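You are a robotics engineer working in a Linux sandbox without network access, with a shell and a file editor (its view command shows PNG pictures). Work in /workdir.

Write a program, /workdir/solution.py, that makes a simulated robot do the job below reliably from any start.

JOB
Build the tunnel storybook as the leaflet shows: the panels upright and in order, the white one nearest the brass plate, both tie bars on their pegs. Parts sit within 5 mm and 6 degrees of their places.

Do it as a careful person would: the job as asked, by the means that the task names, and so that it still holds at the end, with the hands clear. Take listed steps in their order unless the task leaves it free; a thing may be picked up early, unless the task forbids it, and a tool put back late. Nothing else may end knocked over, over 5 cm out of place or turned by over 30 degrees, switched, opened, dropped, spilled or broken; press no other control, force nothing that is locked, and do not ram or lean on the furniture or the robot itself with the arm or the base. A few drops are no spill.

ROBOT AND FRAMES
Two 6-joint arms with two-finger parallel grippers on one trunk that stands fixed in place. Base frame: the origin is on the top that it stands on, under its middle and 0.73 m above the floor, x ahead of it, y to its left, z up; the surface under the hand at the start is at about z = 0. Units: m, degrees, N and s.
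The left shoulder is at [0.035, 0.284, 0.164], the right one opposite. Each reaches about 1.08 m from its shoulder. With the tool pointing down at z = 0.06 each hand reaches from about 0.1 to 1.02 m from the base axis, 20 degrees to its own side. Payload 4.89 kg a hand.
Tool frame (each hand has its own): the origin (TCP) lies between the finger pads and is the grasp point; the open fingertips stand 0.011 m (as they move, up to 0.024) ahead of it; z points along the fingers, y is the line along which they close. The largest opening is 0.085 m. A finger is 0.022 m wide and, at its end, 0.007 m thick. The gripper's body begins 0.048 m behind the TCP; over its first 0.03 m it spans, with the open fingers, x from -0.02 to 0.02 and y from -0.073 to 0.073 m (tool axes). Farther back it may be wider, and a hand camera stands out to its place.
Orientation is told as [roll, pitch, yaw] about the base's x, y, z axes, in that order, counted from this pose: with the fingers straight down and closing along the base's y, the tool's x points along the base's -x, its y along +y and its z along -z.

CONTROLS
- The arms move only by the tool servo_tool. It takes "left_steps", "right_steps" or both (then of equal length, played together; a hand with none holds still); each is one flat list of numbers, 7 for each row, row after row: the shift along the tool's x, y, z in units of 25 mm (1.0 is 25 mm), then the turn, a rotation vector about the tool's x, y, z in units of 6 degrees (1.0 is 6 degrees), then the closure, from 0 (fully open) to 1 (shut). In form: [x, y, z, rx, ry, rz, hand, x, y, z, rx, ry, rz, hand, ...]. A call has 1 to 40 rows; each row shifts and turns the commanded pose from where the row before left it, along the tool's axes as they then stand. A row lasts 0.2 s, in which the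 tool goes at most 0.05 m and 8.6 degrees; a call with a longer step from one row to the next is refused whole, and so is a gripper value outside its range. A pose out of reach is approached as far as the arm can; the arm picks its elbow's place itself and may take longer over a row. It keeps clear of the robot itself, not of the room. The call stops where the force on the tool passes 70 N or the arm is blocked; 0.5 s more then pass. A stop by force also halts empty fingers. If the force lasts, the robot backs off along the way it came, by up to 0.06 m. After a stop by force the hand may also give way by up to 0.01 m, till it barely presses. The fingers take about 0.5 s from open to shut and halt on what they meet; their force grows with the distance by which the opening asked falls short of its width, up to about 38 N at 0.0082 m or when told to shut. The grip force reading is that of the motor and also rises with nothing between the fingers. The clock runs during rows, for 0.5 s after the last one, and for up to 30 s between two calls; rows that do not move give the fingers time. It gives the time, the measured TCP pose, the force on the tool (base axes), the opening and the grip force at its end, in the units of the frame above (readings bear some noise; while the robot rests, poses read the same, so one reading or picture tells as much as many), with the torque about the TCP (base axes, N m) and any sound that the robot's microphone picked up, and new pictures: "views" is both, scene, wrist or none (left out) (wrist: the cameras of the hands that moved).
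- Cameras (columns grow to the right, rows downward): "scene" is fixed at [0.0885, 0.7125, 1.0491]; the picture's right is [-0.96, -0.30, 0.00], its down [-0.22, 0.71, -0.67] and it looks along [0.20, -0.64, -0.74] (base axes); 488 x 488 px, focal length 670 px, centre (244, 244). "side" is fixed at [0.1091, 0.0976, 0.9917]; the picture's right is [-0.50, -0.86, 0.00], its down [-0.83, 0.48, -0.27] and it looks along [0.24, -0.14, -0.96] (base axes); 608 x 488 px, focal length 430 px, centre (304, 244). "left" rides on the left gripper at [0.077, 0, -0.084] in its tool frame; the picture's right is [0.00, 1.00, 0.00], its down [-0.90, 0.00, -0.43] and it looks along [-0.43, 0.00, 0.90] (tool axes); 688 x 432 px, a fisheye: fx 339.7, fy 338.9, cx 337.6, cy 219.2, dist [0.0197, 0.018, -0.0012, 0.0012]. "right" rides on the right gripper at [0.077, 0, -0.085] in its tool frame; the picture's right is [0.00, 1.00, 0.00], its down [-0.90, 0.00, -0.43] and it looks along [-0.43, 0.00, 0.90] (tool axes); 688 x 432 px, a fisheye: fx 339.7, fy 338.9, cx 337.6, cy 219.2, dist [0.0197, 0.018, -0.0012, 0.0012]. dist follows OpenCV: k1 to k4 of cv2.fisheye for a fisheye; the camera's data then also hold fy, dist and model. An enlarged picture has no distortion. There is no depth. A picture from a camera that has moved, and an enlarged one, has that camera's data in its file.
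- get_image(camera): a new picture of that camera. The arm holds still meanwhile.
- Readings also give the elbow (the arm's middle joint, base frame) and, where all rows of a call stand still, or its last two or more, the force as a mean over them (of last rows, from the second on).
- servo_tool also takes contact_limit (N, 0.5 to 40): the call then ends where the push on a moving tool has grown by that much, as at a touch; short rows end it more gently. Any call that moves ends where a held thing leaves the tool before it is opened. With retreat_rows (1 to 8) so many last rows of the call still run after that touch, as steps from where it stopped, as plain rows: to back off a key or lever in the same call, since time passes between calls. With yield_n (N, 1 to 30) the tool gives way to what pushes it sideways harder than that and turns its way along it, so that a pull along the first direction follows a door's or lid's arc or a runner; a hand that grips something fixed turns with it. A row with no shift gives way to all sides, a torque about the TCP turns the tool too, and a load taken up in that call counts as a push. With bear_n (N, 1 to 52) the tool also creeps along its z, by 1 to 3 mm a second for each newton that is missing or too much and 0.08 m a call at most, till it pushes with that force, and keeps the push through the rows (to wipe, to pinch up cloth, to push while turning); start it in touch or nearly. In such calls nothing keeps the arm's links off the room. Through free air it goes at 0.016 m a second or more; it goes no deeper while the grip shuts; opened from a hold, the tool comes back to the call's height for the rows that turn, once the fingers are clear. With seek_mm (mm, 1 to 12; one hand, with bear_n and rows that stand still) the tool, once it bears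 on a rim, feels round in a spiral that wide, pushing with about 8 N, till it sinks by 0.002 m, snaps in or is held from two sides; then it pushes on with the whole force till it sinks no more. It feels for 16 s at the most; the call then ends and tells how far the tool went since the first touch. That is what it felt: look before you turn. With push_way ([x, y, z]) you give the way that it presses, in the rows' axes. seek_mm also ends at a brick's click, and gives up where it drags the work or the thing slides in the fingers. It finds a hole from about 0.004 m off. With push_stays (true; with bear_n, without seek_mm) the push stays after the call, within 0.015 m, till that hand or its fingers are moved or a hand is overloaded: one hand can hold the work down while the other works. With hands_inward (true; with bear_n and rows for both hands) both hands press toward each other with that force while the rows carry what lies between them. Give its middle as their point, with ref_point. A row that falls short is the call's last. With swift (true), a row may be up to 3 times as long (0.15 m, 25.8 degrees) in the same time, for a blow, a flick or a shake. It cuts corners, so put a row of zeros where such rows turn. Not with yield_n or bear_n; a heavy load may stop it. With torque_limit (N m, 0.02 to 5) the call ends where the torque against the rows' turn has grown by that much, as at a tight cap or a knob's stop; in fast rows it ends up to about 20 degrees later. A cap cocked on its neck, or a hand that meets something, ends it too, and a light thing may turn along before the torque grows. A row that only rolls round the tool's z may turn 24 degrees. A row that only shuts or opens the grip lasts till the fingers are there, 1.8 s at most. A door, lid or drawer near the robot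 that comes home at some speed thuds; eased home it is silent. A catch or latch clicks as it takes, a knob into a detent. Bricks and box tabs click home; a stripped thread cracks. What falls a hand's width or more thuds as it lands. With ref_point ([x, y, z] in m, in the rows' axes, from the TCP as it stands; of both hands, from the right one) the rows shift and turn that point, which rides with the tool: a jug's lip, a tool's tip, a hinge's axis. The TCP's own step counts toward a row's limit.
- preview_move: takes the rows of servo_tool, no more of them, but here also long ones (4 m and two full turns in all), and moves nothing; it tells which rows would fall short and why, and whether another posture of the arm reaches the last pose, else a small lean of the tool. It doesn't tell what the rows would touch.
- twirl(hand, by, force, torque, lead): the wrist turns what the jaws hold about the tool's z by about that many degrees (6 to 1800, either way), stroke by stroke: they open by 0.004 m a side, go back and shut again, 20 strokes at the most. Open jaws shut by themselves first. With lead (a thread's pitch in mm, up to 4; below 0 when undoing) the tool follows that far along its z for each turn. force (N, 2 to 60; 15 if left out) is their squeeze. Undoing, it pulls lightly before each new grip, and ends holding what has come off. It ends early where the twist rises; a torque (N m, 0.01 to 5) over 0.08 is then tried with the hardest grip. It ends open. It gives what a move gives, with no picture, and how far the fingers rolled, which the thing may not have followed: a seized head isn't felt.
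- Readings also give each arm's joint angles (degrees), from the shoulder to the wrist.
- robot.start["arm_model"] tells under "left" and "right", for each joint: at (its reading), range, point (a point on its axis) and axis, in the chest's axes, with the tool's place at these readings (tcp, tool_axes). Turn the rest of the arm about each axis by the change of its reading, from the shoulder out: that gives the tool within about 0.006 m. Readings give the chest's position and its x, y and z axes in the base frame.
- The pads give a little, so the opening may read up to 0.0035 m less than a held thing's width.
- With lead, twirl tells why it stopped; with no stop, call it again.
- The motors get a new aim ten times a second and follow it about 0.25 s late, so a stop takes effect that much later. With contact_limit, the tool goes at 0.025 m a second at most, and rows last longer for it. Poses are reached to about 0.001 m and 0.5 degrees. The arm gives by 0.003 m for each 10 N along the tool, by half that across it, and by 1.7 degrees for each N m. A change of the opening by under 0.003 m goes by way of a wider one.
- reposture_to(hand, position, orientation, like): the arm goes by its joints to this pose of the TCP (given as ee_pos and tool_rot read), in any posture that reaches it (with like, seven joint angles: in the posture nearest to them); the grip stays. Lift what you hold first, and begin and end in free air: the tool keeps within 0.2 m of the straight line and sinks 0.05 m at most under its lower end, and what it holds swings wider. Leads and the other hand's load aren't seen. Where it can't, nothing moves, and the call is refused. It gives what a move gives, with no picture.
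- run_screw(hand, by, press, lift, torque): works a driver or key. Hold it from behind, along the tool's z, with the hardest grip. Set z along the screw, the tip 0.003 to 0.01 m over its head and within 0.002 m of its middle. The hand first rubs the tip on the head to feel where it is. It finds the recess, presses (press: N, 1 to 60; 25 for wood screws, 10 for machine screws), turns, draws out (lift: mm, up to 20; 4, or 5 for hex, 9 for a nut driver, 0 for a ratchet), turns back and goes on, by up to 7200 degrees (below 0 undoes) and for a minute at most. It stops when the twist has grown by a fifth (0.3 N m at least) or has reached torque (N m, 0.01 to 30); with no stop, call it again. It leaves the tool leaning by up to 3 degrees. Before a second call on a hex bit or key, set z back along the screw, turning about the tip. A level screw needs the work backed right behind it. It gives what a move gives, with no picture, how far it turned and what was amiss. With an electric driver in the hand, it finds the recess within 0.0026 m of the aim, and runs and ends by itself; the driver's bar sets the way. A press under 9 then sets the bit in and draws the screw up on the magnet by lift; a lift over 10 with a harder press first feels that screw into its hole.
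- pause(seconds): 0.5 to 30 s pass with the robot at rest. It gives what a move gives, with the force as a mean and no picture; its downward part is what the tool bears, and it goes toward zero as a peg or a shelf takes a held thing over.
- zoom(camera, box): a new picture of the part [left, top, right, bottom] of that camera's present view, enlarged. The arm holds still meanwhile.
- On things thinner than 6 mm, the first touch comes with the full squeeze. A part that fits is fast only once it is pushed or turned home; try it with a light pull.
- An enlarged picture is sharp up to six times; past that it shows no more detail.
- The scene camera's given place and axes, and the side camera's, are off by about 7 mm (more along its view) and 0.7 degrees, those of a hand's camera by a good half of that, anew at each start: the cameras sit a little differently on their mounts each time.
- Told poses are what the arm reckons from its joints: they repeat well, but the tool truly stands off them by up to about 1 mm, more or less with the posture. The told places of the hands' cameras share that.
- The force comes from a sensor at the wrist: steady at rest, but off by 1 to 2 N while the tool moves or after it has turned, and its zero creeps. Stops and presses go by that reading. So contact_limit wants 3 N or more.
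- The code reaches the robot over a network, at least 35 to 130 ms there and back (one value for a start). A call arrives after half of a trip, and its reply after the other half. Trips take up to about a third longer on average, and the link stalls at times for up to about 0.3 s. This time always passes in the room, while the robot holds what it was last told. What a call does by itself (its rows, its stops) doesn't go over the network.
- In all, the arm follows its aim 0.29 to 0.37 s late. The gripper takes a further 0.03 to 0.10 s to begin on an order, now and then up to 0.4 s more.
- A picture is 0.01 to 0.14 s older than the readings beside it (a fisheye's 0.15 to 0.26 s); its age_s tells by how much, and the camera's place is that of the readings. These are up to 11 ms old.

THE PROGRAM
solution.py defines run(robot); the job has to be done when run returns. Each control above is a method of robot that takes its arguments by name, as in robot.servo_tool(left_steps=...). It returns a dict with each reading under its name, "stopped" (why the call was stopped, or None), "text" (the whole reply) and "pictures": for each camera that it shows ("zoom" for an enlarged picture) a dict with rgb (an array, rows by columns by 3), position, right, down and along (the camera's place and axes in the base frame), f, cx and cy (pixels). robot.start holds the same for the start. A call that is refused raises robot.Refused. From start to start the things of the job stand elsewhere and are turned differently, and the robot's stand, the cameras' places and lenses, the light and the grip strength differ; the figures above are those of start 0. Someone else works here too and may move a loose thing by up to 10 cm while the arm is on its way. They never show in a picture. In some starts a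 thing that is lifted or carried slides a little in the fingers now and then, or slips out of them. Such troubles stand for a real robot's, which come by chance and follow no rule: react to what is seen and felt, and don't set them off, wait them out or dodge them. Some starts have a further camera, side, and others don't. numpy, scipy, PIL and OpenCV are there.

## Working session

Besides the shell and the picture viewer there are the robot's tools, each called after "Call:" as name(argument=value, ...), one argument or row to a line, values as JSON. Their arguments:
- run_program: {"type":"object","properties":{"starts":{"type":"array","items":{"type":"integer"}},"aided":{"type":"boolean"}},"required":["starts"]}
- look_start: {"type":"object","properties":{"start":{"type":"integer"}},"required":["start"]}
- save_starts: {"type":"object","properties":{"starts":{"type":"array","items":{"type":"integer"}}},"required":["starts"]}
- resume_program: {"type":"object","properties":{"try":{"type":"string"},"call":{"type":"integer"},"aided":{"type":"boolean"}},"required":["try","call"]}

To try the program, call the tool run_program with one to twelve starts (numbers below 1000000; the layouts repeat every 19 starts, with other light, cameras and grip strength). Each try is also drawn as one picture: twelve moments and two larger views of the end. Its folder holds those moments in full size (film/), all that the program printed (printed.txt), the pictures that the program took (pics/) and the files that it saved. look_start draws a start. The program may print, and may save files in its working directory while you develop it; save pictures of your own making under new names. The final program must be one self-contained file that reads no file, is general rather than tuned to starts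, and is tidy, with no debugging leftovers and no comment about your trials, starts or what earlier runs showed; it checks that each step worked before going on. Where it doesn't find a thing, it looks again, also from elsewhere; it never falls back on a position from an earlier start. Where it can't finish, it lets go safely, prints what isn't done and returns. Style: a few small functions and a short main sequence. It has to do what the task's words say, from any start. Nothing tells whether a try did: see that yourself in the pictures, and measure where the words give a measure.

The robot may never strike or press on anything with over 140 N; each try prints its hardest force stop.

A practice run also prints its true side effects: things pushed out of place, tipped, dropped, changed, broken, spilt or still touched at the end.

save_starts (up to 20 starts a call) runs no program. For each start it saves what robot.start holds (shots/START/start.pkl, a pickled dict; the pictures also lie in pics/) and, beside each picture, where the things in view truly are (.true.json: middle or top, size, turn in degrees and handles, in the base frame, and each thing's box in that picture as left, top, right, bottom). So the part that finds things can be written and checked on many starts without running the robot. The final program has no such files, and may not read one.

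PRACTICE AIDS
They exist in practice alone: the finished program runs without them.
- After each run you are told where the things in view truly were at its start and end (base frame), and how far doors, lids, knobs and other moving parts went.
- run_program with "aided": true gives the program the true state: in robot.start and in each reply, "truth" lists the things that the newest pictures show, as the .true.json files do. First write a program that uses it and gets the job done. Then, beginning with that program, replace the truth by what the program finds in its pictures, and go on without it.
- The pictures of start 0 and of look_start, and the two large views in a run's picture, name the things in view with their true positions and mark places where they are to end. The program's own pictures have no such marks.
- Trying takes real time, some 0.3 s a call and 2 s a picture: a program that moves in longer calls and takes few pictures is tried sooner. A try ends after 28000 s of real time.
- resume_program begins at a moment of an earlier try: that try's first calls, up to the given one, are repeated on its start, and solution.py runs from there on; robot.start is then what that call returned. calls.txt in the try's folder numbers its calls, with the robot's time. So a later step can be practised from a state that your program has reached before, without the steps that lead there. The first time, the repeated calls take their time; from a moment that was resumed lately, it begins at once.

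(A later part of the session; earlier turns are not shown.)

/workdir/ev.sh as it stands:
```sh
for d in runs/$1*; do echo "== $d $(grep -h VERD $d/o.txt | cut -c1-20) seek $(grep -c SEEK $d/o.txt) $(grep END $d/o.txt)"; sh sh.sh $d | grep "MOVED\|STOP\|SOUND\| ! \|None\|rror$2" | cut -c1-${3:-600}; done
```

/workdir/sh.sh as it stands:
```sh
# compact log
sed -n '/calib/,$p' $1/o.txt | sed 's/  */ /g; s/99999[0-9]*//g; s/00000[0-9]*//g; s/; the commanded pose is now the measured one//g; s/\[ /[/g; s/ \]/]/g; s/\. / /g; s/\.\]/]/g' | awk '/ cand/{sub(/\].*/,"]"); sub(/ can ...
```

Call:
run_program(
  starts=[22,23,24,25,26,27,28,29,30,31,32,33],
  aided=true,
)

```text
start 22: the program ran to its end; ended at 316 s after 166 calls; force stops 0; side effects: none; picture: runs/024_start22/film.png
truly, at the start (base frame, m): black pleated side middle [0.514, 0.127, 0.069], turned 173.0 degrees; black pleated side middle [0.403, -0.319, 0.069], turned -156.0 degrees; white painted panel middle [0.316, -0.357, 0.051], turned -66.0 degrees; green painted panel middle [0.33, 0.149, 0.051], turned -97.0 degrees; yellow painted panel middle [0.234, -0.393, 0.051], turned -66.0 degrees; teal painted panel middle [0.464, 0.133, 0.051], turned -97.0 degrees; pink painted panel middle [0.357, -0.339, 0.051], turned -66.0 degrees; blue painted panel middle [0.375, 0.143, 0.051], turned -97.0 degrees; red painted panel middle [0.275, -0.375, 0.051], turned -66.0 degrees; orange painted panel middle [0.42, 0.138, 0.051], turned -97.0 degrees; dark tie bar middle [0.212, -0.079, 0.005], turned -179.0 degrees; dark tie bar middle [0.534, -0.178, 0.005], turned -92.0 degrees; storybook leaflet middle [0.674, -0.112, 0.133], turned -90.0 degrees; orange page flap middle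 [0.455, 0.37, 0.012], turned to -0.0 degrees (shut 180.0, open 0.0); brown front cover middle [0.54, 0.392, 0.014], turned -90.0 degrees; slotted rack middle [0.428, 0.137, 0.01], turned -97.0 degrees
truly, at the end (base frame, m): black pleated side middle [0.55, 0.128, 0.032], turned 173.0 degrees; black pleated side middle [0.39, -0.054, 0.076], turned -90.0 degrees; white painted panel middle [0.316, -0.357, 0.051], turned -66.0 degrees; green painted panel middle [0.329, 0.149, 0.051], turned -97.0 degrees; yellow painted panel middle [0.233, -0.393, 0.051], turned -66.0 degrees; teal painted panel middle [0.464, 0.133, 0.051], turned -97.0 degrees; pink painted panel middle [0.357, -0.339, 0.051], turned -66.0 degrees; blue painted panel middle [0.374, 0.144, 0.051], turned -97.0 degrees; red painted panel middle [0.274, -0.375, 0.051], turned -66.0 degrees; orange painted panel middle [0.419, 0.138, 0.051], turned -97.0 degrees; dark tie bar middle [0.212, -0.079, 0.005], turned -179.0 degrees; dark tie bar middle [0.18, 0.0, 0.005], turned -180.0 degrees; slotted rack middle [0.427, 0.137, 0.01], turned -97.0 degrees; orange page flap middle [0.455, 0.37, 0.012], turned to -0.0 degrees (shut 180.0, open 0.0); storybook leaflet middle [0.674, -0.113, 0.133], turned -90.0 degrees; dark wooden plinth middle [0.39, -0.113, 0.019], turned -90.0 degrees
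truly, parts that move: orange page flap turns from 180 (shut) to 0 (open) degrees: -0 at the start, -0 to -0 on the way, -0 at the end; purple page flap turns from 180 (shut) to 0 (open) degrees: -0 at the start, -0 to -0 on the way, -0 at the end
right side: stopped in row 9 (left hand): the held thing left the tool; the commanded pose is now the measured one
Stopped: the right side was not found
Not in place: right side, orange panel, red panel, blue panel, pink panel, teal panel, yellow panel, green panel, white panel, back tie bar, front tie bar

start 23: the program ran to its end; ended at 504 s after 282 calls; force stops 0; side effects: none; picture: runs/024_start23/film.png
truly, at the start (base frame, m): black pleated side middle [0.421, 0.22, 0.069], turned -149.0 degrees; black pleated side middle [0.51, -0.306, 0.069], turned 173.0 degrees; white painted panel middle [0.416, -0.294, 0.051], turned -97.0 degrees; green painted panel middle [0.262, 0.126, 0.051], turned -59.0 degrees; yellow painted panel middle [0.326, -0.283, 0.051], turned -97.0 degrees; teal painted panel middle [0.378, 0.195, 0.051], turned -59.0 degrees; pink painted panel middle [0.46, -0.3, 0.051], turned -97.0 degrees; blue painted panel middle [0.301, 0.149, 0.051], turned -59.0 degrees; red painted panel middle [0.371, -0.288, 0.051], turned -97.0 degrees; orange painted panel middle [0.34, 0.172, 0.051], turned -59.0 degrees; dark tie bar middle [0.175, -0.317, 0.005], turned -154.0 degrees; dark tie bar middle [0.524, -0.079, 0.005], turned -103.0 degrees; storybook leaflet middle [0.672, -0.067, 0.133], turned -90.0 degrees; slotted rack middle [0.424, -0.295, 0.01], turned -97.0 degrees; dark wooden plinth middle [0.39, -0.062, 0.019], turned -90.0 degrees; brown front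 cover middle [0.54, 0.442, 0.014], turned -90.0 degrees
truly, at the end (base frame, m): black pleated side middle [0.391, -0.004, 0.076], turned -90.0 degrees; black pleated side middle [0.391, -0.121, 0.076], turned 90.0 degrees; white painted panel middle [0.332, -0.063, 0.078], turned -90.0 degrees; green painted panel middle [0.349, -0.063, 0.078], turned -90.0 degrees; yellow painted panel middle [0.366, -0.063, 0.078], turned -90.0 degrees; teal painted panel middle [0.383, -0.063, 0.078], turned -90.0 degrees; pink painted panel middle [0.4, -0.063, 0.078], turned -90.0 degrees; blue painted panel middle [0.417, -0.063, 0.078], turned -90.0 degrees; red painted panel middle [0.434, -0.063, 0.078], turned -90.0 degrees; orange painted panel middle [0.45, -0.063, 0.078], turned -90.0 degrees; dark tie bar middle [0.326, -0.063, 0.131], turned -90.0 degrees; dark tie bar middle [0.456, -0.063, 0.131], turned -90.0 degrees; dark wooden plinth middle [0.391, -0.063, 0.019], turned -90.0 degrees; slotted rack middle [0.43, -0.296, 0.01], turned -97.0 degrees; slotted rack middle [0.352, 0.179, 0.01], turned -59.0 degrees; storybook leaflet middle [0.672, -0.067, 0.133], turned -90.0 degrees
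truly, parts that move: purple page flap turns from 180 (shut) to 0 (open) degrees: -0 at the start, -0 to -0 on the way, -0 at the end; orange page flap turns from 180 (shut) to 0 (open) degrees: -0 at the start, -0 to -0 on the way, -0 at the end
back tie bar: the fingers met something on their way
The storybook is built.

start 24: the program ran to its end; ended at 460 s after 267 calls; force stops 0; side effects: none; picture: runs/024_start24/film.png
truly, at the start (base frame, m): black pleated side middle [0.424, 0.15, 0.069], turned -178.0 degrees; black pleated side middle [0.441, -0.252, 0.069], turned -166.0 degrees; white painted panel middle [0.349, -0.275, 0.051], turned -76.0 degrees; green painted panel middle [0.24, 0.143, 0.051], turned -88.0 degrees; yellow painted panel middle [0.261, -0.296, 0.051], turned -76.0 degrees; teal painted panel middle [0.375, 0.148, 0.051], turned -88.0 degrees; pink painted panel middle [0.393, -0.264, 0.051], turned -76.0 degrees; blue painted panel middle [0.285, 0.145, 0.051], turned -88.0 degrees; red painted panel middle [0.305, -0.285, 0.051], turned -76.0 degrees; orange painted panel middle [0.33, 0.147, 0.051], turned -88.0 degrees; dark tie bar middle [0.134, -0.261, 0.005], turned 61.0 degrees; dark tie bar middle [0.143, -0.025, 0.005], turned 98.0 degrees; storybook leaflet middle [0.608, -0.098, 0.133], turned -88.0 degrees; brown front cover middle [0.49, 0.442, 0.014], turned -90.0 degrees; orange page flap middle [0.405, 0.42, 0.012], turned to -0.0 degrees (shut 180.0, open 0.0); orange fold-up page middle [0.35, 0.442, 0.012], turned -90.0 degrees
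truly, at the end (base frame, m): black pleated side middle [0.34, -0.004, 0.076], turned -90.0 degrees; black pleated side middle [0.34, -0.121, 0.076], turned 90.0 degrees; white painted panel middle [0.281, -0.062, 0.078], turned -90.0 degrees; green painted panel middle [0.298, -0.063, 0.078], turned -90.0 degrees; yellow painted panel middle [0.316, -0.063, 0.078], turned -90.0 degrees; teal painted panel middle [0.333, -0.062, 0.078], turned -90.0 degrees; pink painted panel middle [0.35, -0.062, 0.078], turned -90.0 degrees; blue painted panel middle [0.366, -0.063, 0.078], turned -90.0 degrees; red painted panel middle [0.383, -0.063, 0.078], turned -90.0 degrees; orange painted panel middle [0.4, -0.063, 0.078], turned -90.0 degrees; dark tie bar middle [0.404, -0.063, 0.131], turned 90.0 degrees; dark tie bar middle [0.275, -0.063, 0.131], turned 90.0 degrees; dark wooden plinth middle [0.341, -0.063, 0.019], turned -90.0 degrees; slotted rack middle [0.359, -0.272, 0.01], turned -76.0 degrees; slotted rack middle [0.342, 0.147, 0.01], turned -89.0 degrees; storybook leaflet middle [0.608, -0.098, 0.133], turned -88.0 degrees
truly, parts that move: orange page flap turns from 180 (shut) to 0 (open) degrees: -0 at the start, -0 to -0 on the way, -0 at the end; purple page flap turns from 180 (shut) to 0 (open) degrees: -0 at the start, -0 to -0 on the way, -0 at the end
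back tie bar: the fingers did not close on it
The storybook is built.

start 25: the program ran to its end; ended at 452 s after 253 calls; force stops 0; side effects: none; picture: runs/024_start25/film.png
truly, at the start (base frame, m): black pleated side middle [0.368, 0.201, 0.069], turned -150.0 degrees; black pleated side middle [0.389, -0.282, 0.069], turned -176.0 degrees; white painted panel middle [0.294, -0.288, 0.051], turned -86.0 degrees; green painted panel middle [0.207, 0.109, 0.051], turned -60.0 degrees; yellow painted panel middle [0.205, -0.294, 0.051], turned -86.0 degrees; teal painted panel middle [0.324, 0.176, 0.051], turned -60.0 degrees; pink painted panel middle [0.339, -0.285, 0.051], turned -86.0 degrees; blue painted panel middle [0.246, 0.131, 0.051], turned -60.0 degrees; red painted panel middle [0.249, -0.291, 0.051], turned -86.0 degrees; orange painted panel middle [0.285, 0.154, 0.051], turned -60.0 degrees; dark tie bar middle [0.162, -0.086, 0.005], turned 151.0 degrees; dark tie bar middle [0.475, -0.056, 0.005], turned -98.0 degrees; storybook leaflet middle [0.617, 0.008, 0.133], turned -89.0 degrees; brown front cover middle [0.49, 0.442, 0.014], turned -90.0 degrees; orange page flap middle [0.405, 0.42, 0.012], turned to -0.0 degrees (shut 180.0, open 0.0); dark wooden plinth middle [0.34, -0.062, 0.019], turned -90.0 degrees
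truly, at the end (base frame, m): black pleated side middle [0.341, -0.121, 0.076], turned 90.0 degrees; black pleated side middle [0.341, -0.005, 0.076], turned -90.0 degrees; white painted panel middle [0.281, -0.063, 0.078], turned -90.0 degrees; green painted panel middle [0.299, -0.063, 0.078], turned -90.0 degrees; yellow painted panel middle [0.316, -0.063, 0.078], turned -90.0 degrees; teal painted panel middle [0.333, -0.063, 0.078], turned -90.0 degrees; pink painted panel middle [0.35, -0.063, 0.078], turned -90.0 degrees; blue painted panel middle [0.367, -0.063, 0.078], turned -90.0 degrees; red painted panel middle [0.383, -0.063, 0.078], turned -90.0 degrees; orange painted panel middle [0.4, -0.063, 0.078], turned -90.0 degrees; dark tie bar middle [0.276, -0.063, 0.131], turned 90.0 degrees; dark tie bar middle [0.405, -0.063, 0.131], turned -90.0 degrees; dark wooden plinth middle [0.341, -0.063, 0.019], turned -90.0 degrees; slotted rack middle [0.307, -0.288, 0.01], turned -86.0 degrees; slotted rack middle [0.295, 0.159, 0.01], turned -60.0 degrees; storybook leaflet middle [0.617, 0.008, 0.133], turned -89.0 degrees
truly, parts that move: orange page flap turns from 180 (shut) to 0 (open) degrees: -0 at the start, -0 to -0 on the way, -0 at the end; purple page flap turns from 180 (shut) to 0 (open) degrees: -0 at the start, -0 to -0 on the way, -0 at the end
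The storybook is built.

start 26: the program ran to its end; ended at 477 s after 271 calls; force stops 0; side effects: none; picture: runs/024_start26/film.png
truly, at the start (base frame, m): black pleated side middle [0.449, 0.186, 0.069], turned -169.0 degrees; black pleated side middle [0.376, -0.261, 0.069], turned -154.0 degrees; white painted panel middle [0.291, -0.303, 0.051], turned -64.0 degrees; green painted panel middle [0.267, 0.152, 0.051], turned -79.0 degrees; yellow painted panel middle [0.21, -0.343, 0.051], turned -64.0 degrees; teal painted panel middle [0.4, 0.177, 0.051], turned -79.0 degrees; pink painted panel middle [0.331, -0.283, 0.051], turned -64.0 degrees; blue painted panel middle [0.311, 0.16, 0.051], turned -79.0 degrees; red painted panel middle [0.25, -0.323, 0.051], turned -64.0 degrees; orange painted panel middle [0.356, 0.168, 0.051], turned -79.0 degrees; dark tie bar middle [0.193, -0.043, 0.005], turned -90.0 degrees; dark tie bar middle [0.483, -0.103, 0.005], turned -102.0 degrees; storybook leaflet middle [0.617, -0.106, 0.133], turned -90.0 degrees; brown front cover middle [0.49, 0.442, 0.014], turned -90.0 degrees; orange page flap middle [0.405, 0.42, 0.012], turned to -0.0 degrees (shut 180.0, open 0.0); orange fold-up page middle [0.35, 0.442, 0.012], turned -90.0 degrees
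truly, at the end (base frame, m): black pleated side middle [0.34, -0.121, 0.076], turned 90.0 degrees; black pleated side middle [0.341, -0.004, 0.076], turned -90.0 degrees; white painted panel middle [0.281, -0.063, 0.078], turned -90.0 degrees; green painted panel middle [0.299, -0.063, 0.078], turned -90.0 degrees; yellow painted panel middle [0.316, -0.063, 0.078], turned -90.0 degrees; teal painted panel middle [0.333, -0.063, 0.078], turned -90.0 degrees; pink painted panel middle [0.35, -0.063, 0.078], turned -90.0 degrees; blue painted panel middle [0.366, -0.063, 0.078], turned -90.0 degrees; red painted panel middle [0.383, -0.063, 0.078], turned -90.0 degrees; orange painted panel middle [0.4, -0.063, 0.078], turned -90.0 degrees; dark tie bar middle [0.275, -0.063, 0.131], turned -90.0 degrees; dark tie bar middle [0.404, -0.063, 0.131], turned -90.0 degrees; dark wooden plinth middle [0.341, -0.063, 0.019], turned -90.0 degrees; slotted rack middle [0.3, -0.298, 0.01], turned -64.0 degrees; storybook leaflet middle [0.617, -0.106, 0.133], turned -90.0 degrees; slotted rack middle [0.367, 0.171, 0.01], turned -80.0 degrees
truly, parts that move: orange page flap turns from 180 (shut) to 0 (open) degrees: -0 at the start, -0 to -0 on the way, -0 at the end; purple page flap turns from 180 (shut) to 0 (open) degrees: -0 at the start, -0 to -0 on the way, -0 at the end
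The storybook is built.

start 27: the program ran to its end; ended at 516 s after 285 calls; force stops 0; side effects: none; picture: runs/024_start27/film.png
truly, at the start (base frame, m): black pleated side middle [0.377, 0.147, 0.069], turned -174.0 degrees; black pleated side middle [0.428, -0.307, 0.069], turned 176.0 degrees; white painted panel middle [0.334, -0.3, 0.051], turned -94.0 degrees; green painted panel middle [0.194, 0.127, 0.051], turned -84.0 degrees; yellow painted panel middle [0.244, -0.293, 0.051], turned -94.0 degrees; teal painted panel middle [0.328, 0.141, 0.051], turned -84.0 degrees; pink painted panel middle [0.379, -0.303, 0.051], turned -94.0 degrees; blue painted panel middle [0.238, 0.132, 0.051], turned -84.0 degrees; red painted panel middle [0.289, -0.296, 0.051], turned -94.0 degrees; orange painted panel middle [0.283, 0.136, 0.051], turned -84.0 degrees; dark tie bar middle [0.203, -0.065, 0.005], turned -102.0 degrees; dark tie bar middle [0.515, -0.041, 0.005], turned 90.0 degrees; storybook leaflet middle [0.663, -0.075, 0.133], turned -86.0 degrees; brown front cover middle [0.54, 0.442, 0.014], turned -90.0 degrees; dark wooden plinth middle [0.39, -0.062, 0.019], turned -90.0 degrees; orange page flap middle [0.455, 0.42, 0.012], turned to -0.0 degrees (shut 180.0, open 0.0)
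truly, at the end (base frame, m): black pleated side middle [0.39, -0.121, 0.076], turned 90.0 degrees; black pleated side middle [0.391, -0.004, 0.076], turned -90.0 degrees; white painted panel middle [0.331, -0.063, 0.078], turned -90.0 degrees; green painted panel middle [0.349, -0.063, 0.078], turned -90.0 degrees; yellow painted panel middle [0.366, -0.063, 0.078], turned -90.0 degrees; teal painted panel middle [0.383, -0.063, 0.078], turned -90.0 degrees; pink painted panel middle [0.4, -0.063, 0.078], turned -90.0 degrees; blue painted panel middle [0.416, -0.063, 0.078], turned -90.0 degrees; red painted panel middle [0.433, -0.063, 0.078], turned -90.0 degrees; orange painted panel middle [0.45, -0.063, 0.078], turned -90.0 degrees; dark tie bar middle [0.454, -0.064, 0.131], turned -90.0 degrees; dark tie bar middle [0.325, -0.063, 0.131], turned 90.0 degrees; dark wooden plinth middle [0.391, -0.063, 0.019], turned -90.0 degrees; slotted rack middle [0.348, -0.301, 0.01], turned -95.0 degrees; slotted rack middle [0.294, 0.138, 0.01], turned -84.0 degrees; storybook leaflet middle [0.663, -0.075, 0.133], turned -86.0 degrees
truly, parts that move: orange page flap turns from 180 (shut) to 0 (open) degrees: -0 at the start, -0 to -0 on the way, -0 at the end; purple page flap turns from 180 (shut) to 0 (open) degrees: -0 at the start, -0 to -0 on the way, -0 at the end
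The storybook is built.

start 28: the program ran to its end; ended at 477 s after 262 calls; force stops 0; side effects: none; picture: runs/024_start28/film.png
truly, at the start (base frame, m): black pleated side middle [0.412, 0.134, 0.069], turned 168.0 degrees; black pleated side middle [0.359, -0.31, 0.069], turned 172.0 degrees; white painted panel middle [0.265, -0.297, 0.051], turned -98.0 degrees; green painted panel middle [0.231, 0.173, 0.051], turned -102.0 degrees; yellow painted panel middle [0.176, -0.284, 0.051], turned -98.0 degrees; teal painted panel middle [0.363, 0.144, 0.051], turned -102.0 degrees; pink painted panel middle [0.31, -0.303, 0.051], turned -98.0 degrees; blue painted panel middle [0.275, 0.163, 0.051], turned -102.0 degrees; red painted panel middle [0.221, -0.29, 0.051], turned -98.0 degrees; orange painted panel middle [0.319, 0.154, 0.051], turned -102.0 degrees; dark tie bar middle [0.147, -0.146, 0.005], turned 5.0 degrees; dark tie bar middle [0.479, -0.09, 0.005], turned 70.0 degrees; storybook leaflet middle [0.624, -0.062, 0.133], turned -90.0 degrees; brown front cover middle [0.49, 0.442, 0.014], turned -90.0 degrees; dark wooden plinth middle [0.34, -0.062, 0.019], turned -90.0 degrees; orange page flap middle [0.405, 0.42, 0.012], turned to -0.0 degrees (shut 180.0, open 0.0)
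truly, at the end (base frame, m): black pleated side middle [0.34, -0.005, 0.076], turned -90.0 degrees; black pleated side middle [0.34, -0.121, 0.076], turned 90.0 degrees; white painted panel middle [0.281, -0.063, 0.078], turned -90.0 degrees; green painted panel middle [0.298, -0.063, 0.078], turned -90.0 degrees; yellow painted panel middle [0.315, -0.063, 0.078], turned -90.0 degrees; teal painted panel middle [0.332, -0.063, 0.078], turned -90.0 degrees; pink painted panel middle [0.349, -0.063, 0.078], turned -90.0 degrees; blue painted panel middle [0.366, -0.063, 0.078], turned -90.0 degrees; red painted panel middle [0.383, -0.063, 0.078], turned -90.0 degrees; orange painted panel middle [0.4, -0.063, 0.078], turned -90.0 degrees; dark tie bar middle [0.275, -0.063, 0.131], turned 90.0 degrees; dark tie bar middle [0.404, -0.064, 0.131], turned 90.0 degrees; dark wooden plinth middle [0.341, -0.063, 0.019], turned -90.0 degrees; slotted rack middle [0.328, 0.152, 0.01], turned -102.0 degrees; slotted rack middle [0.275, -0.298, 0.01], turned -98.0 degrees; storybook leaflet middle [0.624, -0.062, 0.133], turned -90.0 degrees
truly, parts that move: orange page flap turns from 180 (shut) to 0 (open) degrees: -0 at the start, -0 to -0 on the way, -0 at the end; purple page flap turns from 180 (shut) to 0 (open) degrees: -0 at the start, -0 to -0 on the way, -0 at the end
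pink panel: stopped in row 7 (left hand): the held thing left the tool; the commanded pose is now the measured one
The storybook is built.

start 29: the program ran to its end; ended at 435 s after 237 calls; force stops 0; side effects: none; picture: runs/024_start29/film.png
truly, at the start (base frame, m): black pleated side middle [0.523, 0.126, 0.069], turned 175.0 degrees; black pleated side middle [0.451, -0.355, 0.069], turned 164.0 degrees; white painted panel middle [0.36, -0.329, 0.051], turned -106.0 degrees; green painted panel middle [0.339, 0.142, 0.051], turned -95.0 degrees; yellow painted panel middle [0.273, -0.305, 0.051], turned -106.0 degrees; teal painted panel middle [0.474, 0.131, 0.051], turned -95.0 degrees; pink painted panel middle [0.403, -0.341, 0.051], turned -106.0 degrees; blue painted panel middle [0.384, 0.138, 0.051], turned -95.0 degrees; red painted panel middle [0.316, -0.317, 0.051], turned -106.0 degrees; orange painted panel middle [0.429, 0.135, 0.051], turned -95.0 degrees; dark tie bar middle [0.201, 0.093, 0.005], turned 103.0 degrees; dark tie bar middle [0.547, -0.188, 0.005], turned -91.0 degrees; storybook leaflet middle [0.674, -0.112, 0.133], turned -90.0 degrees; slotted rack middle [0.367, -0.332, 0.01], turned -106.0 degrees; dark wooden plinth middle [0.39, -0.112, 0.019], turned -90.0 degrees; orange page flap middle [0.455, 0.37, 0.012], turned to -0.0 degrees (shut 180.0, open 0.0)
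truly, at the end (base frame, m): black pleated side middle [0.391, -0.055, 0.076], turned -90.0 degrees; black pleated side middle [0.391, -0.171, 0.076], turned 90.0 degrees; white painted panel middle [0.331, -0.113, 0.078], turned -90.0 degrees; green painted panel middle [0.349, -0.113, 0.078], turned -90.0 degrees; yellow painted panel middle [0.366, -0.113, 0.078], turned -90.0 degrees; teal painted panel middle [0.383, -0.113, 0.078], turned -90.0 degrees; pink painted panel middle [0.4, -0.113, 0.078], turned -90.0 degrees; blue painted panel middle [0.416, -0.113, 0.078], turned -90.0 degrees; red painted panel middle [0.433, -0.113, 0.078], turned -90.0 degrees; orange painted panel middle [0.45, -0.113, 0.078], turned -90.0 degrees; dark tie bar middle [0.456, -0.113, 0.131], turned 90.0 degrees; dark tie bar middle [0.326, -0.113, 0.131], turned -90.0 degrees; dark wooden plinth middle [0.391, -0.113, 0.019], turned -90.0 degrees; slotted rack middle [0.373, -0.333, 0.01], turned -106.0 degrees; slotted rack middle [0.445, 0.133, 0.01], turned -95.0 degrees; storybook leaflet middle [0.674, -0.112, 0.133], turned -90.0 degrees
truly, parts that move: orange page flap turns from 180 (shut) to 0 (open) degrees: -0 at the start, -0 to -0 on the way, -0 at the end; purple page flap turns from 180 (shut) to 0 (open) degrees: -0 at the start, -0 to -0 on the way, -0 at the end
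The storybook is built.

start 30: the program ran to its end; ended at 445 s after 262 calls; force stops 0; side effects: none; picture: runs/024_start30/film.png
truly, at the start (base frame, m): black pleated side middle [0.509, 0.082, 0.069], turned 171.0 degrees; black pleated side middle [0.484, -0.33, 0.069], turned -169.0 degrees; white painted panel middle [0.391, -0.347, 0.051], turned -79.0 degrees; green painted panel middle [0.326, 0.11, 0.051], turned -99.0 degrees; yellow painted panel middle [0.303, -0.364, 0.051], turned -79.0 degrees; teal painted panel middle [0.46, 0.089, 0.051], turned -99.0 degrees; pink painted panel middle [0.435, -0.339, 0.051], turned -79.0 degrees; blue painted panel middle [0.371, 0.103, 0.051], turned -99.0 degrees; red painted panel middle [0.347, -0.356, 0.051], turned -79.0 degrees; orange painted panel middle [0.415, 0.096, 0.051], turned -99.0 degrees; dark tie bar middle [0.197, -0.175, 0.005], turned 168.0 degrees; dark tie bar middle [0.513, -0.157, 0.005], turned -93.0 degrees; storybook leaflet middle [0.662, -0.157, 0.133], turned -91.0 degrees; slotted rack middle [0.423, 0.095, 0.01], turned -99.0 degrees; orange page flap middle [0.455, 0.37, 0.012], turned to -0.0 degrees (shut 180.0, open 0.0); brown front cover middle [0.54, 0.392, 0.014], turned -90.0 degrees
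truly, at the end (base frame, m): black pleated side middle [0.391, -0.054, 0.076], turned -90.0 degrees; black pleated side middle [0.391, -0.171, 0.076], turned 90.0 degrees; white painted panel middle [0.331, -0.113, 0.078], turned -90.0 degrees; green painted panel middle [0.348, -0.113, 0.078], turned -90.0 degrees; yellow painted panel middle [0.366, -0.113, 0.078], turned -90.0 degrees; teal painted panel middle [0.383, -0.113, 0.078], turned -90.0 degrees; pink painted panel middle [0.4, -0.113, 0.078], turned -90.0 degrees; blue painted panel middle [0.417, -0.113, 0.078], turned -90.0 degrees; red painted panel middle [0.433, -0.113, 0.078], turned -90.0 degrees; orange painted panel middle [0.45, -0.112, 0.078], turned -90.0 degrees; dark tie bar middle [0.456, -0.112, 0.131], turned 90.0 degrees; dark tie bar middle [0.326, -0.112, 0.131], turned -90.0 degrees; dark wooden plinth middle [0.391, -0.113, 0.019], turned -90.0 degrees; slotted rack middle [0.405, -0.345, 0.01], turned -79.0 degrees; slotted rack middle [0.429, 0.094, 0.01], turned -98.0 degrees; storybook leaflet middle [0.662, -0.157, 0.133], turned -91.0 degrees
truly, parts that move: orange page flap turns from 180 (shut) to 0 (open) degrees: -0 at the start, -0 to -0 on the way, -0 at the end; purple page flap turns from 180 (shut) to 0 (open) degrees: -0 at the start, -0 to -0 on the way, -0 at the end
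blue panel: stopped in row 8 (left hand): the held thing left the tool; the commanded pose is now the measured one
The storybook is built.

start 31: the program ran to its end; ended at 558 s after 300 calls; force stops 0; side effects: none; picture: runs/024_start31/film.png
truly, at the start (base frame, m): black pleated side middle [0.385, 0.191, 0.069], turned 176.0 degrees; black pleated side middle [0.448, -0.27, 0.069], turned -153.0 degrees; white painted panel middle [0.364, -0.314, 0.051], turned -63.0 degrees; green painted panel middle [0.201, 0.205, 0.051], turned -94.0 degrees; yellow painted panel middle [0.284, -0.355, 0.051], turned -63.0 degrees; teal painted panel middle [0.336, 0.194, 0.051], turned -94.0 degrees; pink painted panel middle [0.404, -0.293, 0.051], turned -63.0 degrees; blue painted panel middle [0.246, 0.201, 0.051], turned -94.0 degrees; red painted panel middle [0.324, -0.334, 0.051], turned -63.0 degrees; orange painted panel middle [0.291, 0.198, 0.051], turned -94.0 degrees; dark tie bar middle [0.172, -0.094, 0.005], turned -98.0 degrees; dark tie bar middle [0.483, -0.068, 0.005], turned -76.0 degrees; storybook leaflet middle [0.624, -0.062, 0.133], turned -90.0 degrees; brown front cover middle [0.49, 0.442, 0.014], turned -90.0 degrees; orange page flap middle [0.405, 0.42, 0.012], turned to -0.0 degrees (shut 180.0, open 0.0); orange fold-up page middle [0.35, 0.442, 0.012], turned -90.0 degrees
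truly, at the end (base frame, m): black pleated side middle [0.341, -0.004, 0.076], turned -90.0 degrees; black pleated side middle [0.341, -0.121, 0.076], turned 90.0 degrees; white painted panel middle [0.281, -0.063, 0.078], turned -90.0 degrees; green painted panel middle [0.298, -0.063, 0.078], turned -90.0 degrees; yellow painted panel middle [0.316, -0.063, 0.078], turned -90.0 degrees; teal painted panel middle [0.333, -0.063, 0.078], turned -90.0 degrees; pink painted panel middle [0.35, -0.063, 0.078], turned -90.0 degrees; blue painted panel middle [0.367, -0.063, 0.078], turned -90.0 degrees; red painted panel middle [0.384, -0.063, 0.078], turned -90.0 degrees; orange painted panel middle [0.401, -0.063, 0.078], turned -90.0 degrees; dark tie bar middle [0.406, -0.063, 0.131], turned -90.0 degrees; dark tie bar middle [0.275, -0.063, 0.131], turned -90.0 degrees; dark wooden plinth middle [0.341, -0.063, 0.019], turned -90.0 degrees; slotted rack middle [0.378, -0.307, 0.01], turned -63.0 degrees; storybook leaflet middle [0.624, -0.062, 0.133], turned -90.0 degrees; slotted rack middle [0.304, 0.197, 0.01], turned -94.0 degrees
truly, parts that move: orange page flap turns from 180 (shut) to 0 (open) degrees: -0 at the start, -0 to -0 on the way, -0 at the end; purple page flap turns from 180 (shut) to 0 (open) degrees: -0 at the start, -0 to -0 on the way, -0 at the end
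back tie bar: the fingers met something on their way
The storybook is built.

start 32: the program ran to its end; ended at 466 s after 253 calls; force stops 0; side effects: none; picture: runs/024_start32/film.png
truly, at the start (base frame, m): black pleated side middle [0.395, 0.168, 0.069], turned -161.0 degrees; black pleated side middle [0.513, -0.324, 0.069], turned 178.0 degrees; white painted panel middle [0.418, -0.32, 0.051], turned -92.0 degrees; green painted panel middle [0.221, 0.107, 0.051], turned -71.0 degrees; yellow painted panel middle [0.328, -0.317, 0.051], turned -92.0 degrees; teal painted panel middle [0.348, 0.152, 0.051], turned -71.0 degrees; pink painted panel middle [0.463, -0.322, 0.051], turned -92.0 degrees; blue painted panel middle [0.263, 0.122, 0.051], turned -71.0 degrees; red painted panel middle [0.373, -0.319, 0.051], turned -92.0 degrees; orange painted panel middle [0.306, 0.137, 0.051], turned -71.0 degrees; dark tie bar middle [0.137, -0.147, 0.005], turned -113.0 degrees; dark tie bar middle [0.533, -0.093, 0.005], turned -95.0 degrees; storybook leaflet middle [0.669, -0.139, 0.133], turned -88.0 degrees; dark wooden plinth middle [0.39, -0.112, 0.019], turned -90.0 degrees; slotted rack middle [0.426, -0.321, 0.01], turned -92.0 degrees; brown front cover middle [0.54, 0.392, 0.014], turned -90.0 degrees
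truly, at the end (base frame, m): black pleated side middle [0.39, -0.172, 0.076], turned 90.0 degrees; black pleated side middle [0.39, -0.055, 0.076], turned -90.0 degrees; white painted panel middle [0.331, -0.113, 0.078], turned -90.0 degrees; green painted panel middle [0.348, -0.113, 0.078], turned -90.0 degrees; yellow painted panel middle [0.365, -0.113, 0.078], turned -90.0 degrees; teal painted panel middle [0.382, -0.113, 0.078], turned -90.0 degrees; pink painted panel middle [0.399, -0.113, 0.078], turned -90.0 degrees; blue painted panel middle [0.416, -0.113, 0.078], turned -90.0 degrees; red painted panel middle [0.433, -0.113, 0.078], turned -90.0 degrees; orange painted panel middle [0.45, -0.113, 0.078], turned -90.0 degrees; dark tie bar middle [0.454, -0.114, 0.131], turned -90.0 degrees; dark tie bar middle [0.325, -0.114, 0.131], turned -90.0 degrees; dark wooden plinth middle [0.391, -0.113, 0.019], turned -90.0 degrees; slotted rack middle [0.429, -0.321, 0.01], turned -92.0 degrees; storybook leaflet middle [0.669, -0.139, 0.133], turned -88.0 degrees; slotted rack middle [0.314, 0.139, 0.01], turned -71.0 degrees
truly, parts that move: orange page flap turns from 180 (shut) to 0 (open) degrees: -0 at the start, -0 to -0 on the way, -0 at the end; purple page flap turns from 180 (shut) to 0 (open) degrees: -0 at the start, -0 to -0 on the way, -0 at the end
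The storybook is built.

start 33: the program ran to its end; ended at 570 s after 258 calls; force stops 0; side effects: none; picture: runs/024_start33/film.png
truly, at the start (base frame, m): black pleated side middle [0.467, 0.091, 0.069], turned 170.0 degrees; black pleated side middle [0.488, -0.335, 0.069], turned -170.0 degrees; white painted panel middle [0.395, -0.351, 0.051], turned -80.0 degrees; green painted panel middle [0.285, 0.124, 0.051], turned -100.0 degrees; yellow painted panel middle [0.306, -0.366, 0.051], turned -80.0 degrees; teal painted panel middle [0.418, 0.1, 0.051], turned -100.0 degrees; pink painted panel middle [0.439, -0.343, 0.051], turned -80.0 degrees; blue painted panel middle [0.329, 0.116, 0.051], turned -100.0 degrees; red painted panel middle [0.35, -0.359, 0.051], turned -80.0 degrees; orange painted panel middle [0.373, 0.108, 0.051], turned -100.0 degrees; dark tie bar middle [0.228, -0.022, 0.005], turned -87.0 degrees; dark tie bar middle [0.522, -0.129, 0.005], turned -87.0 degrees; storybook leaflet middle [0.654, -0.121, 0.133], turned -89.0 degrees; slotted rack middle [0.403, -0.35, 0.01], turned -80.0 degrees; dark wooden plinth middle [0.39, -0.112, 0.019], turned -90.0 degrees; slotted rack middle [0.381, 0.106, 0.01], turned -100.0 degrees
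truly, at the end (base frame, m): black pleated side middle [0.391, -0.171, 0.076], turned 90.0 degrees; black pleated side middle [0.39, -0.055, 0.076], turned -90.0 degrees; white painted panel middle [0.412, -0.318, 0.051], turned -80.0 degrees; green painted panel middle [0.291, 0.122, 0.051], turned -100.0 degrees; yellow painted panel middle [0.321, -0.339, 0.051], turned -80.0 degrees; teal painted panel middle [0.382, -0.114, 0.078], turned -90.0 degrees; pink painted panel middle [0.4, -0.113, 0.078], turned -90.0 degrees; blue painted panel middle [0.417, -0.113, 0.078], turned -90.0 degrees; red painted panel middle [0.433, -0.113, 0.078], turned -90.0 degrees; orange painted panel middle [0.451, -0.113, 0.078], turned -90.0 degrees; dark tie bar middle [0.228, -0.022, 0.005], turned -87.0 degrees; dark tie bar middle [0.163, 0.001, 0.005], turned -90.0 degrees; slotted rack middle [0.418, -0.316, 0.01], turned -80.0 degrees; dark wooden plinth middle [0.391, -0.113, 0.019], turned -90.0 degrees
truly, parts that move: orange page flap turns from 180 (shut) to 0 (open) degrees: -0 at the start, -0 to -0 on the way, -0 at the end; purple page flap turns from 180 (shut) to 0 (open) degrees: -0 at the start, -0 to -0 on the way, -0 at the end
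yellow panel: it does not go in
yellow panel: it does not go in
yellow panel: it does not go in
yellow panel: it does not go in
yellow panel: it does not go in
Stopped: five tries did not bring the yellow panel to its place
Not in place: yellow panel, green panel, white panel, back tie bar, front tie bar
```

```bash
cd /workdir && sh ev.sh 024 '' 640 | sed 's/stopped in row/row/g; s/ (left hand): the held thing left the tool//g; s/runs.024_start//; s/ real.*//' | sed 's/[a-z]* [a-z]* *[a-z]* \[[-0-9. ]*\];//g'
```

```text
== 22 VERDICT BAD 310.5 [( seek 0 END calls 166 t 315.9
# 70 right side | r0.61 f0.84 seen 73 [-0.3 1.3 -0.1 0.1 3] | grip [0 0 -1] | SLID 77 [0.4 0.2 -1.7 -0.2 -3] w 14.0 z 0.117 | STOP 78 row 9 | SLID 78 [5.8 -27.6 -162.8 -0.2 -83] w 0.0 z 0.241 | ! 78 pick row 9 | r0.13 f0.15 r0.13 f0.14 seen 85 None | back tie bar [-2 0 0 0
== 23 VERDICT OK 0.7 [] seek 0 END calls 282 t 504.3
# 216 back tie bar | r0.67 f0.98 seen 219 [-1.2 -0 0.2 -0.1 0] | grip [-0 -0 1] | MOVED 222 dark tie bar [[0.175, -0.317, 0.005], [0.2, 0.001, 0.005]] -> [0.157, 0.063, 0.005] -76.0 0 | touch 1 8.5 | ! 222 pick the fingers met something on their way | r0.05 f0.19 r0.03 f0.19 seen 229 None |   r0.70 f0.96 seen 248 [-0.5 -1 0.1 -0.3 0] | grip [-0 -0 1] | r0.68 f0.89 held 256 [-0.4 1.8 0] err [-0.9 -0.6 1.7 -0.2 0] | touch 1 10.4 | r0.70 f0.99 seen 263 [-1.7 -0.3 1.3 -0.2 0] |
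== 24 VERDICT OK 2.0 [] seek 0 END calls 267 t 459.9
# 198 back tie bar | r0.67 f0.98 seen 201 [-0.1 0.4 -0 -0.2 0] | grip [-0 -0 1] | MOVED 204 dark tie bar [[0.134, -0.261, 0.005], [0.143, -0.025, 0.005]] -> [0.084, -0.076, 0.005] 86.0 0 | SLID 205 [-42.9 65.2 0.8 -11.5 -0] w 0.0 z 0.025 | ! 206 pick the fingers did not close on it | r0.00 f0.00 r0.00 f0.00 seen 213 None |   r0.75 f0.99 seen 232 [0.1 1 0.1 0.2 0] | grip [-0 -0 1] | r0.69 f0.96 held 241 [0.3 0.1 0] err [-0.5 1.1 0.5 -0.2 0] | touch 1 10.3 | r0.74 f1.00 seen 248 [-1.1 0.5 0.1 -0.4 0] |
== 25 VERDICT OK 1.0 [] seek 0 END calls 253 t 451.9
== 26 VERDICT OK 2.0 [] seek 0 END calls 271 t 476.7
== 27 VERDICT OK 2.2 [] seek 0 END calls 285 t 515.8
# 88 orange panel | r0.04 f0.04 r0.03 f0.04 seen 96 None |   r0.04 f0.06 r0.04 f0.05 seen 120 None | r0.59 f0.90 seen 123 [-0.8 -0.1 0 0.3 0] | grip [-0 -0 1] | SLID 128 [0.3 -0.4 -5.6 -0.5 -1] w 2.0 z 0.259 | held 129 [0 0 0] err [-0.8 0.2 6 0.2 1] | touch 1 15.3 | r0.74 f0.97 seen 136 [-1.1 0.8 0.7 -0.3 0] |
== 28 VERDICT OK 2.2 [] seek 0 END calls 262 t 477.2
# 136 pink panel | r0.68 f0.89 seen 139 [-0.4 -0.5 0 0.1 0] | grip [0 0 -1] | STOP 144 row 7 | SLID 144 [-0.2 2 -98.9 -0.1 -0] w 0.0 z 0.198 | ! 144 pick row 7 | r0.70 f0.92 seen 148 [-0.6 -0.5 0 0.2 0] | grip [0 0 -1] | held 154 [0 0 0] err [-1.2 -0 -1.1 0.1 0] | touch 1 8.6 | r0.69 f0.96 seen 161 [0.9 0.1 0.7 0.2 0] |
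== 29 VERDICT OK 0.7 [] seek 1 END calls 237 t 435.2
== 30 VERDICT OK 1.1 [] seek 0 END calls 262 t 444.9
# 120 blue panel | r0.80 f0.92 seen 123 [0.2 0 -0 -0.4 0] | grip [0 0 -1] | STOP 128 row 8 | SLID 128 [-0.1 1.9 -107.6 0.5 -0] w 0.0 z 0.207 | ! 128 pick row 8 | r0.79 f0.91 seen 132 [0.4 0.1 -0 -0.3 0] | grip [0 0 -1] | held 138 [0 0 0] err [0.7 0.9 -0.7 0.2 0] | touch 1 9.5 | r0.67 f0.98 seen 145 [0.4 0.4 -0.1 0.1 0] |
== 31 VERDICT OK 1.0 [] seek 0 END calls 300 t 557.8
# 34 back tie bar | r0.75 f0.99 seen 37 [-1.1 -0.5 0.1 -0.1 0] | grip [-0 -0 1] | MOVED 40 dark tie bar [[0.172, -0.094, 0.005], [0.483, -0.068, 0.005]] -> [0.469, -0.112, 0.005] -86.0 0 | touch 1 8.5 | ! 40 pick the fingers met something on their way | r0.17 f0.24 r0.19 f0.20 seen 47 None |   r
== 32 VERDICT OK 2.2 [] seek 0 END calls 253 t 466.0
== 33 VERDICT BAD 275.9 [( seek 5 END calls 258 t 570.4
# 168 yellow panel | r0.73 f0.92 seen 171 [0.2 -1.8 -0 0 2] | grip [0 0 -1] | RACK 176 [0 1] | RACK 177 [53 236] | held 177 [0 0 0] err [-0.4 -0.2 -0.8 0.1 1] | RACK 178 [0 0] | RACK 179 [4 -1] | touch 1 114.5 | RACK 180 [-3 0] | ! 180 put it does not go in | RACK 181 [-55 -236] | RACK 182 [0 0] | touch 1 98.7 | RACK 183 [1 5] | SEEK : [0.0018, 0.0055, -0.0001] |ch | r0.74 f0.88 seen 188 [-0.5 -1 0 -0.3 2] | grip [0 0 -1] | RACK 193 [0 -1] | RACK 194 [51 232] | held 194 [0 0 0] err [0.2 -0.8 -0.9 0.2 1] | RACK 195 [1 0] | touch 1 114.5 | RACK 197 [-3 0] | ! 197 put it does not go in | RACK 198 [-52 -232] | RACK 199 [-1 0] | touch 1 
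```

```bash
cd /workdir; ls; wc -l src/*
```

```text
X.npy
base.py
c1.py
c2.py
c3.py
c4.py
e1.py
ed.py
ev.sh
held_data.py
lst.py
lst2.py
mk.sh
mos.py
motion.py
off.py
old
pics
runs
sc.py
sh.sh
shots
show.py
solution.py
src
start0
t1.py
t2.py
t3.py
t4.py
t5.py
t6.py
t7.py
t8.py
t9.py
vis.py
y_keep.txt
y_main.txt
y_resume.txt
  143 src/a_head.py
  208 src/b_vision.py
  118 src/c_arm.py
  139 src/d_job.py
  202 src/e_build.py
   28 src/f_main.py
    5 src/y_test.py
   97 src/z_debug.py
  940 total
```

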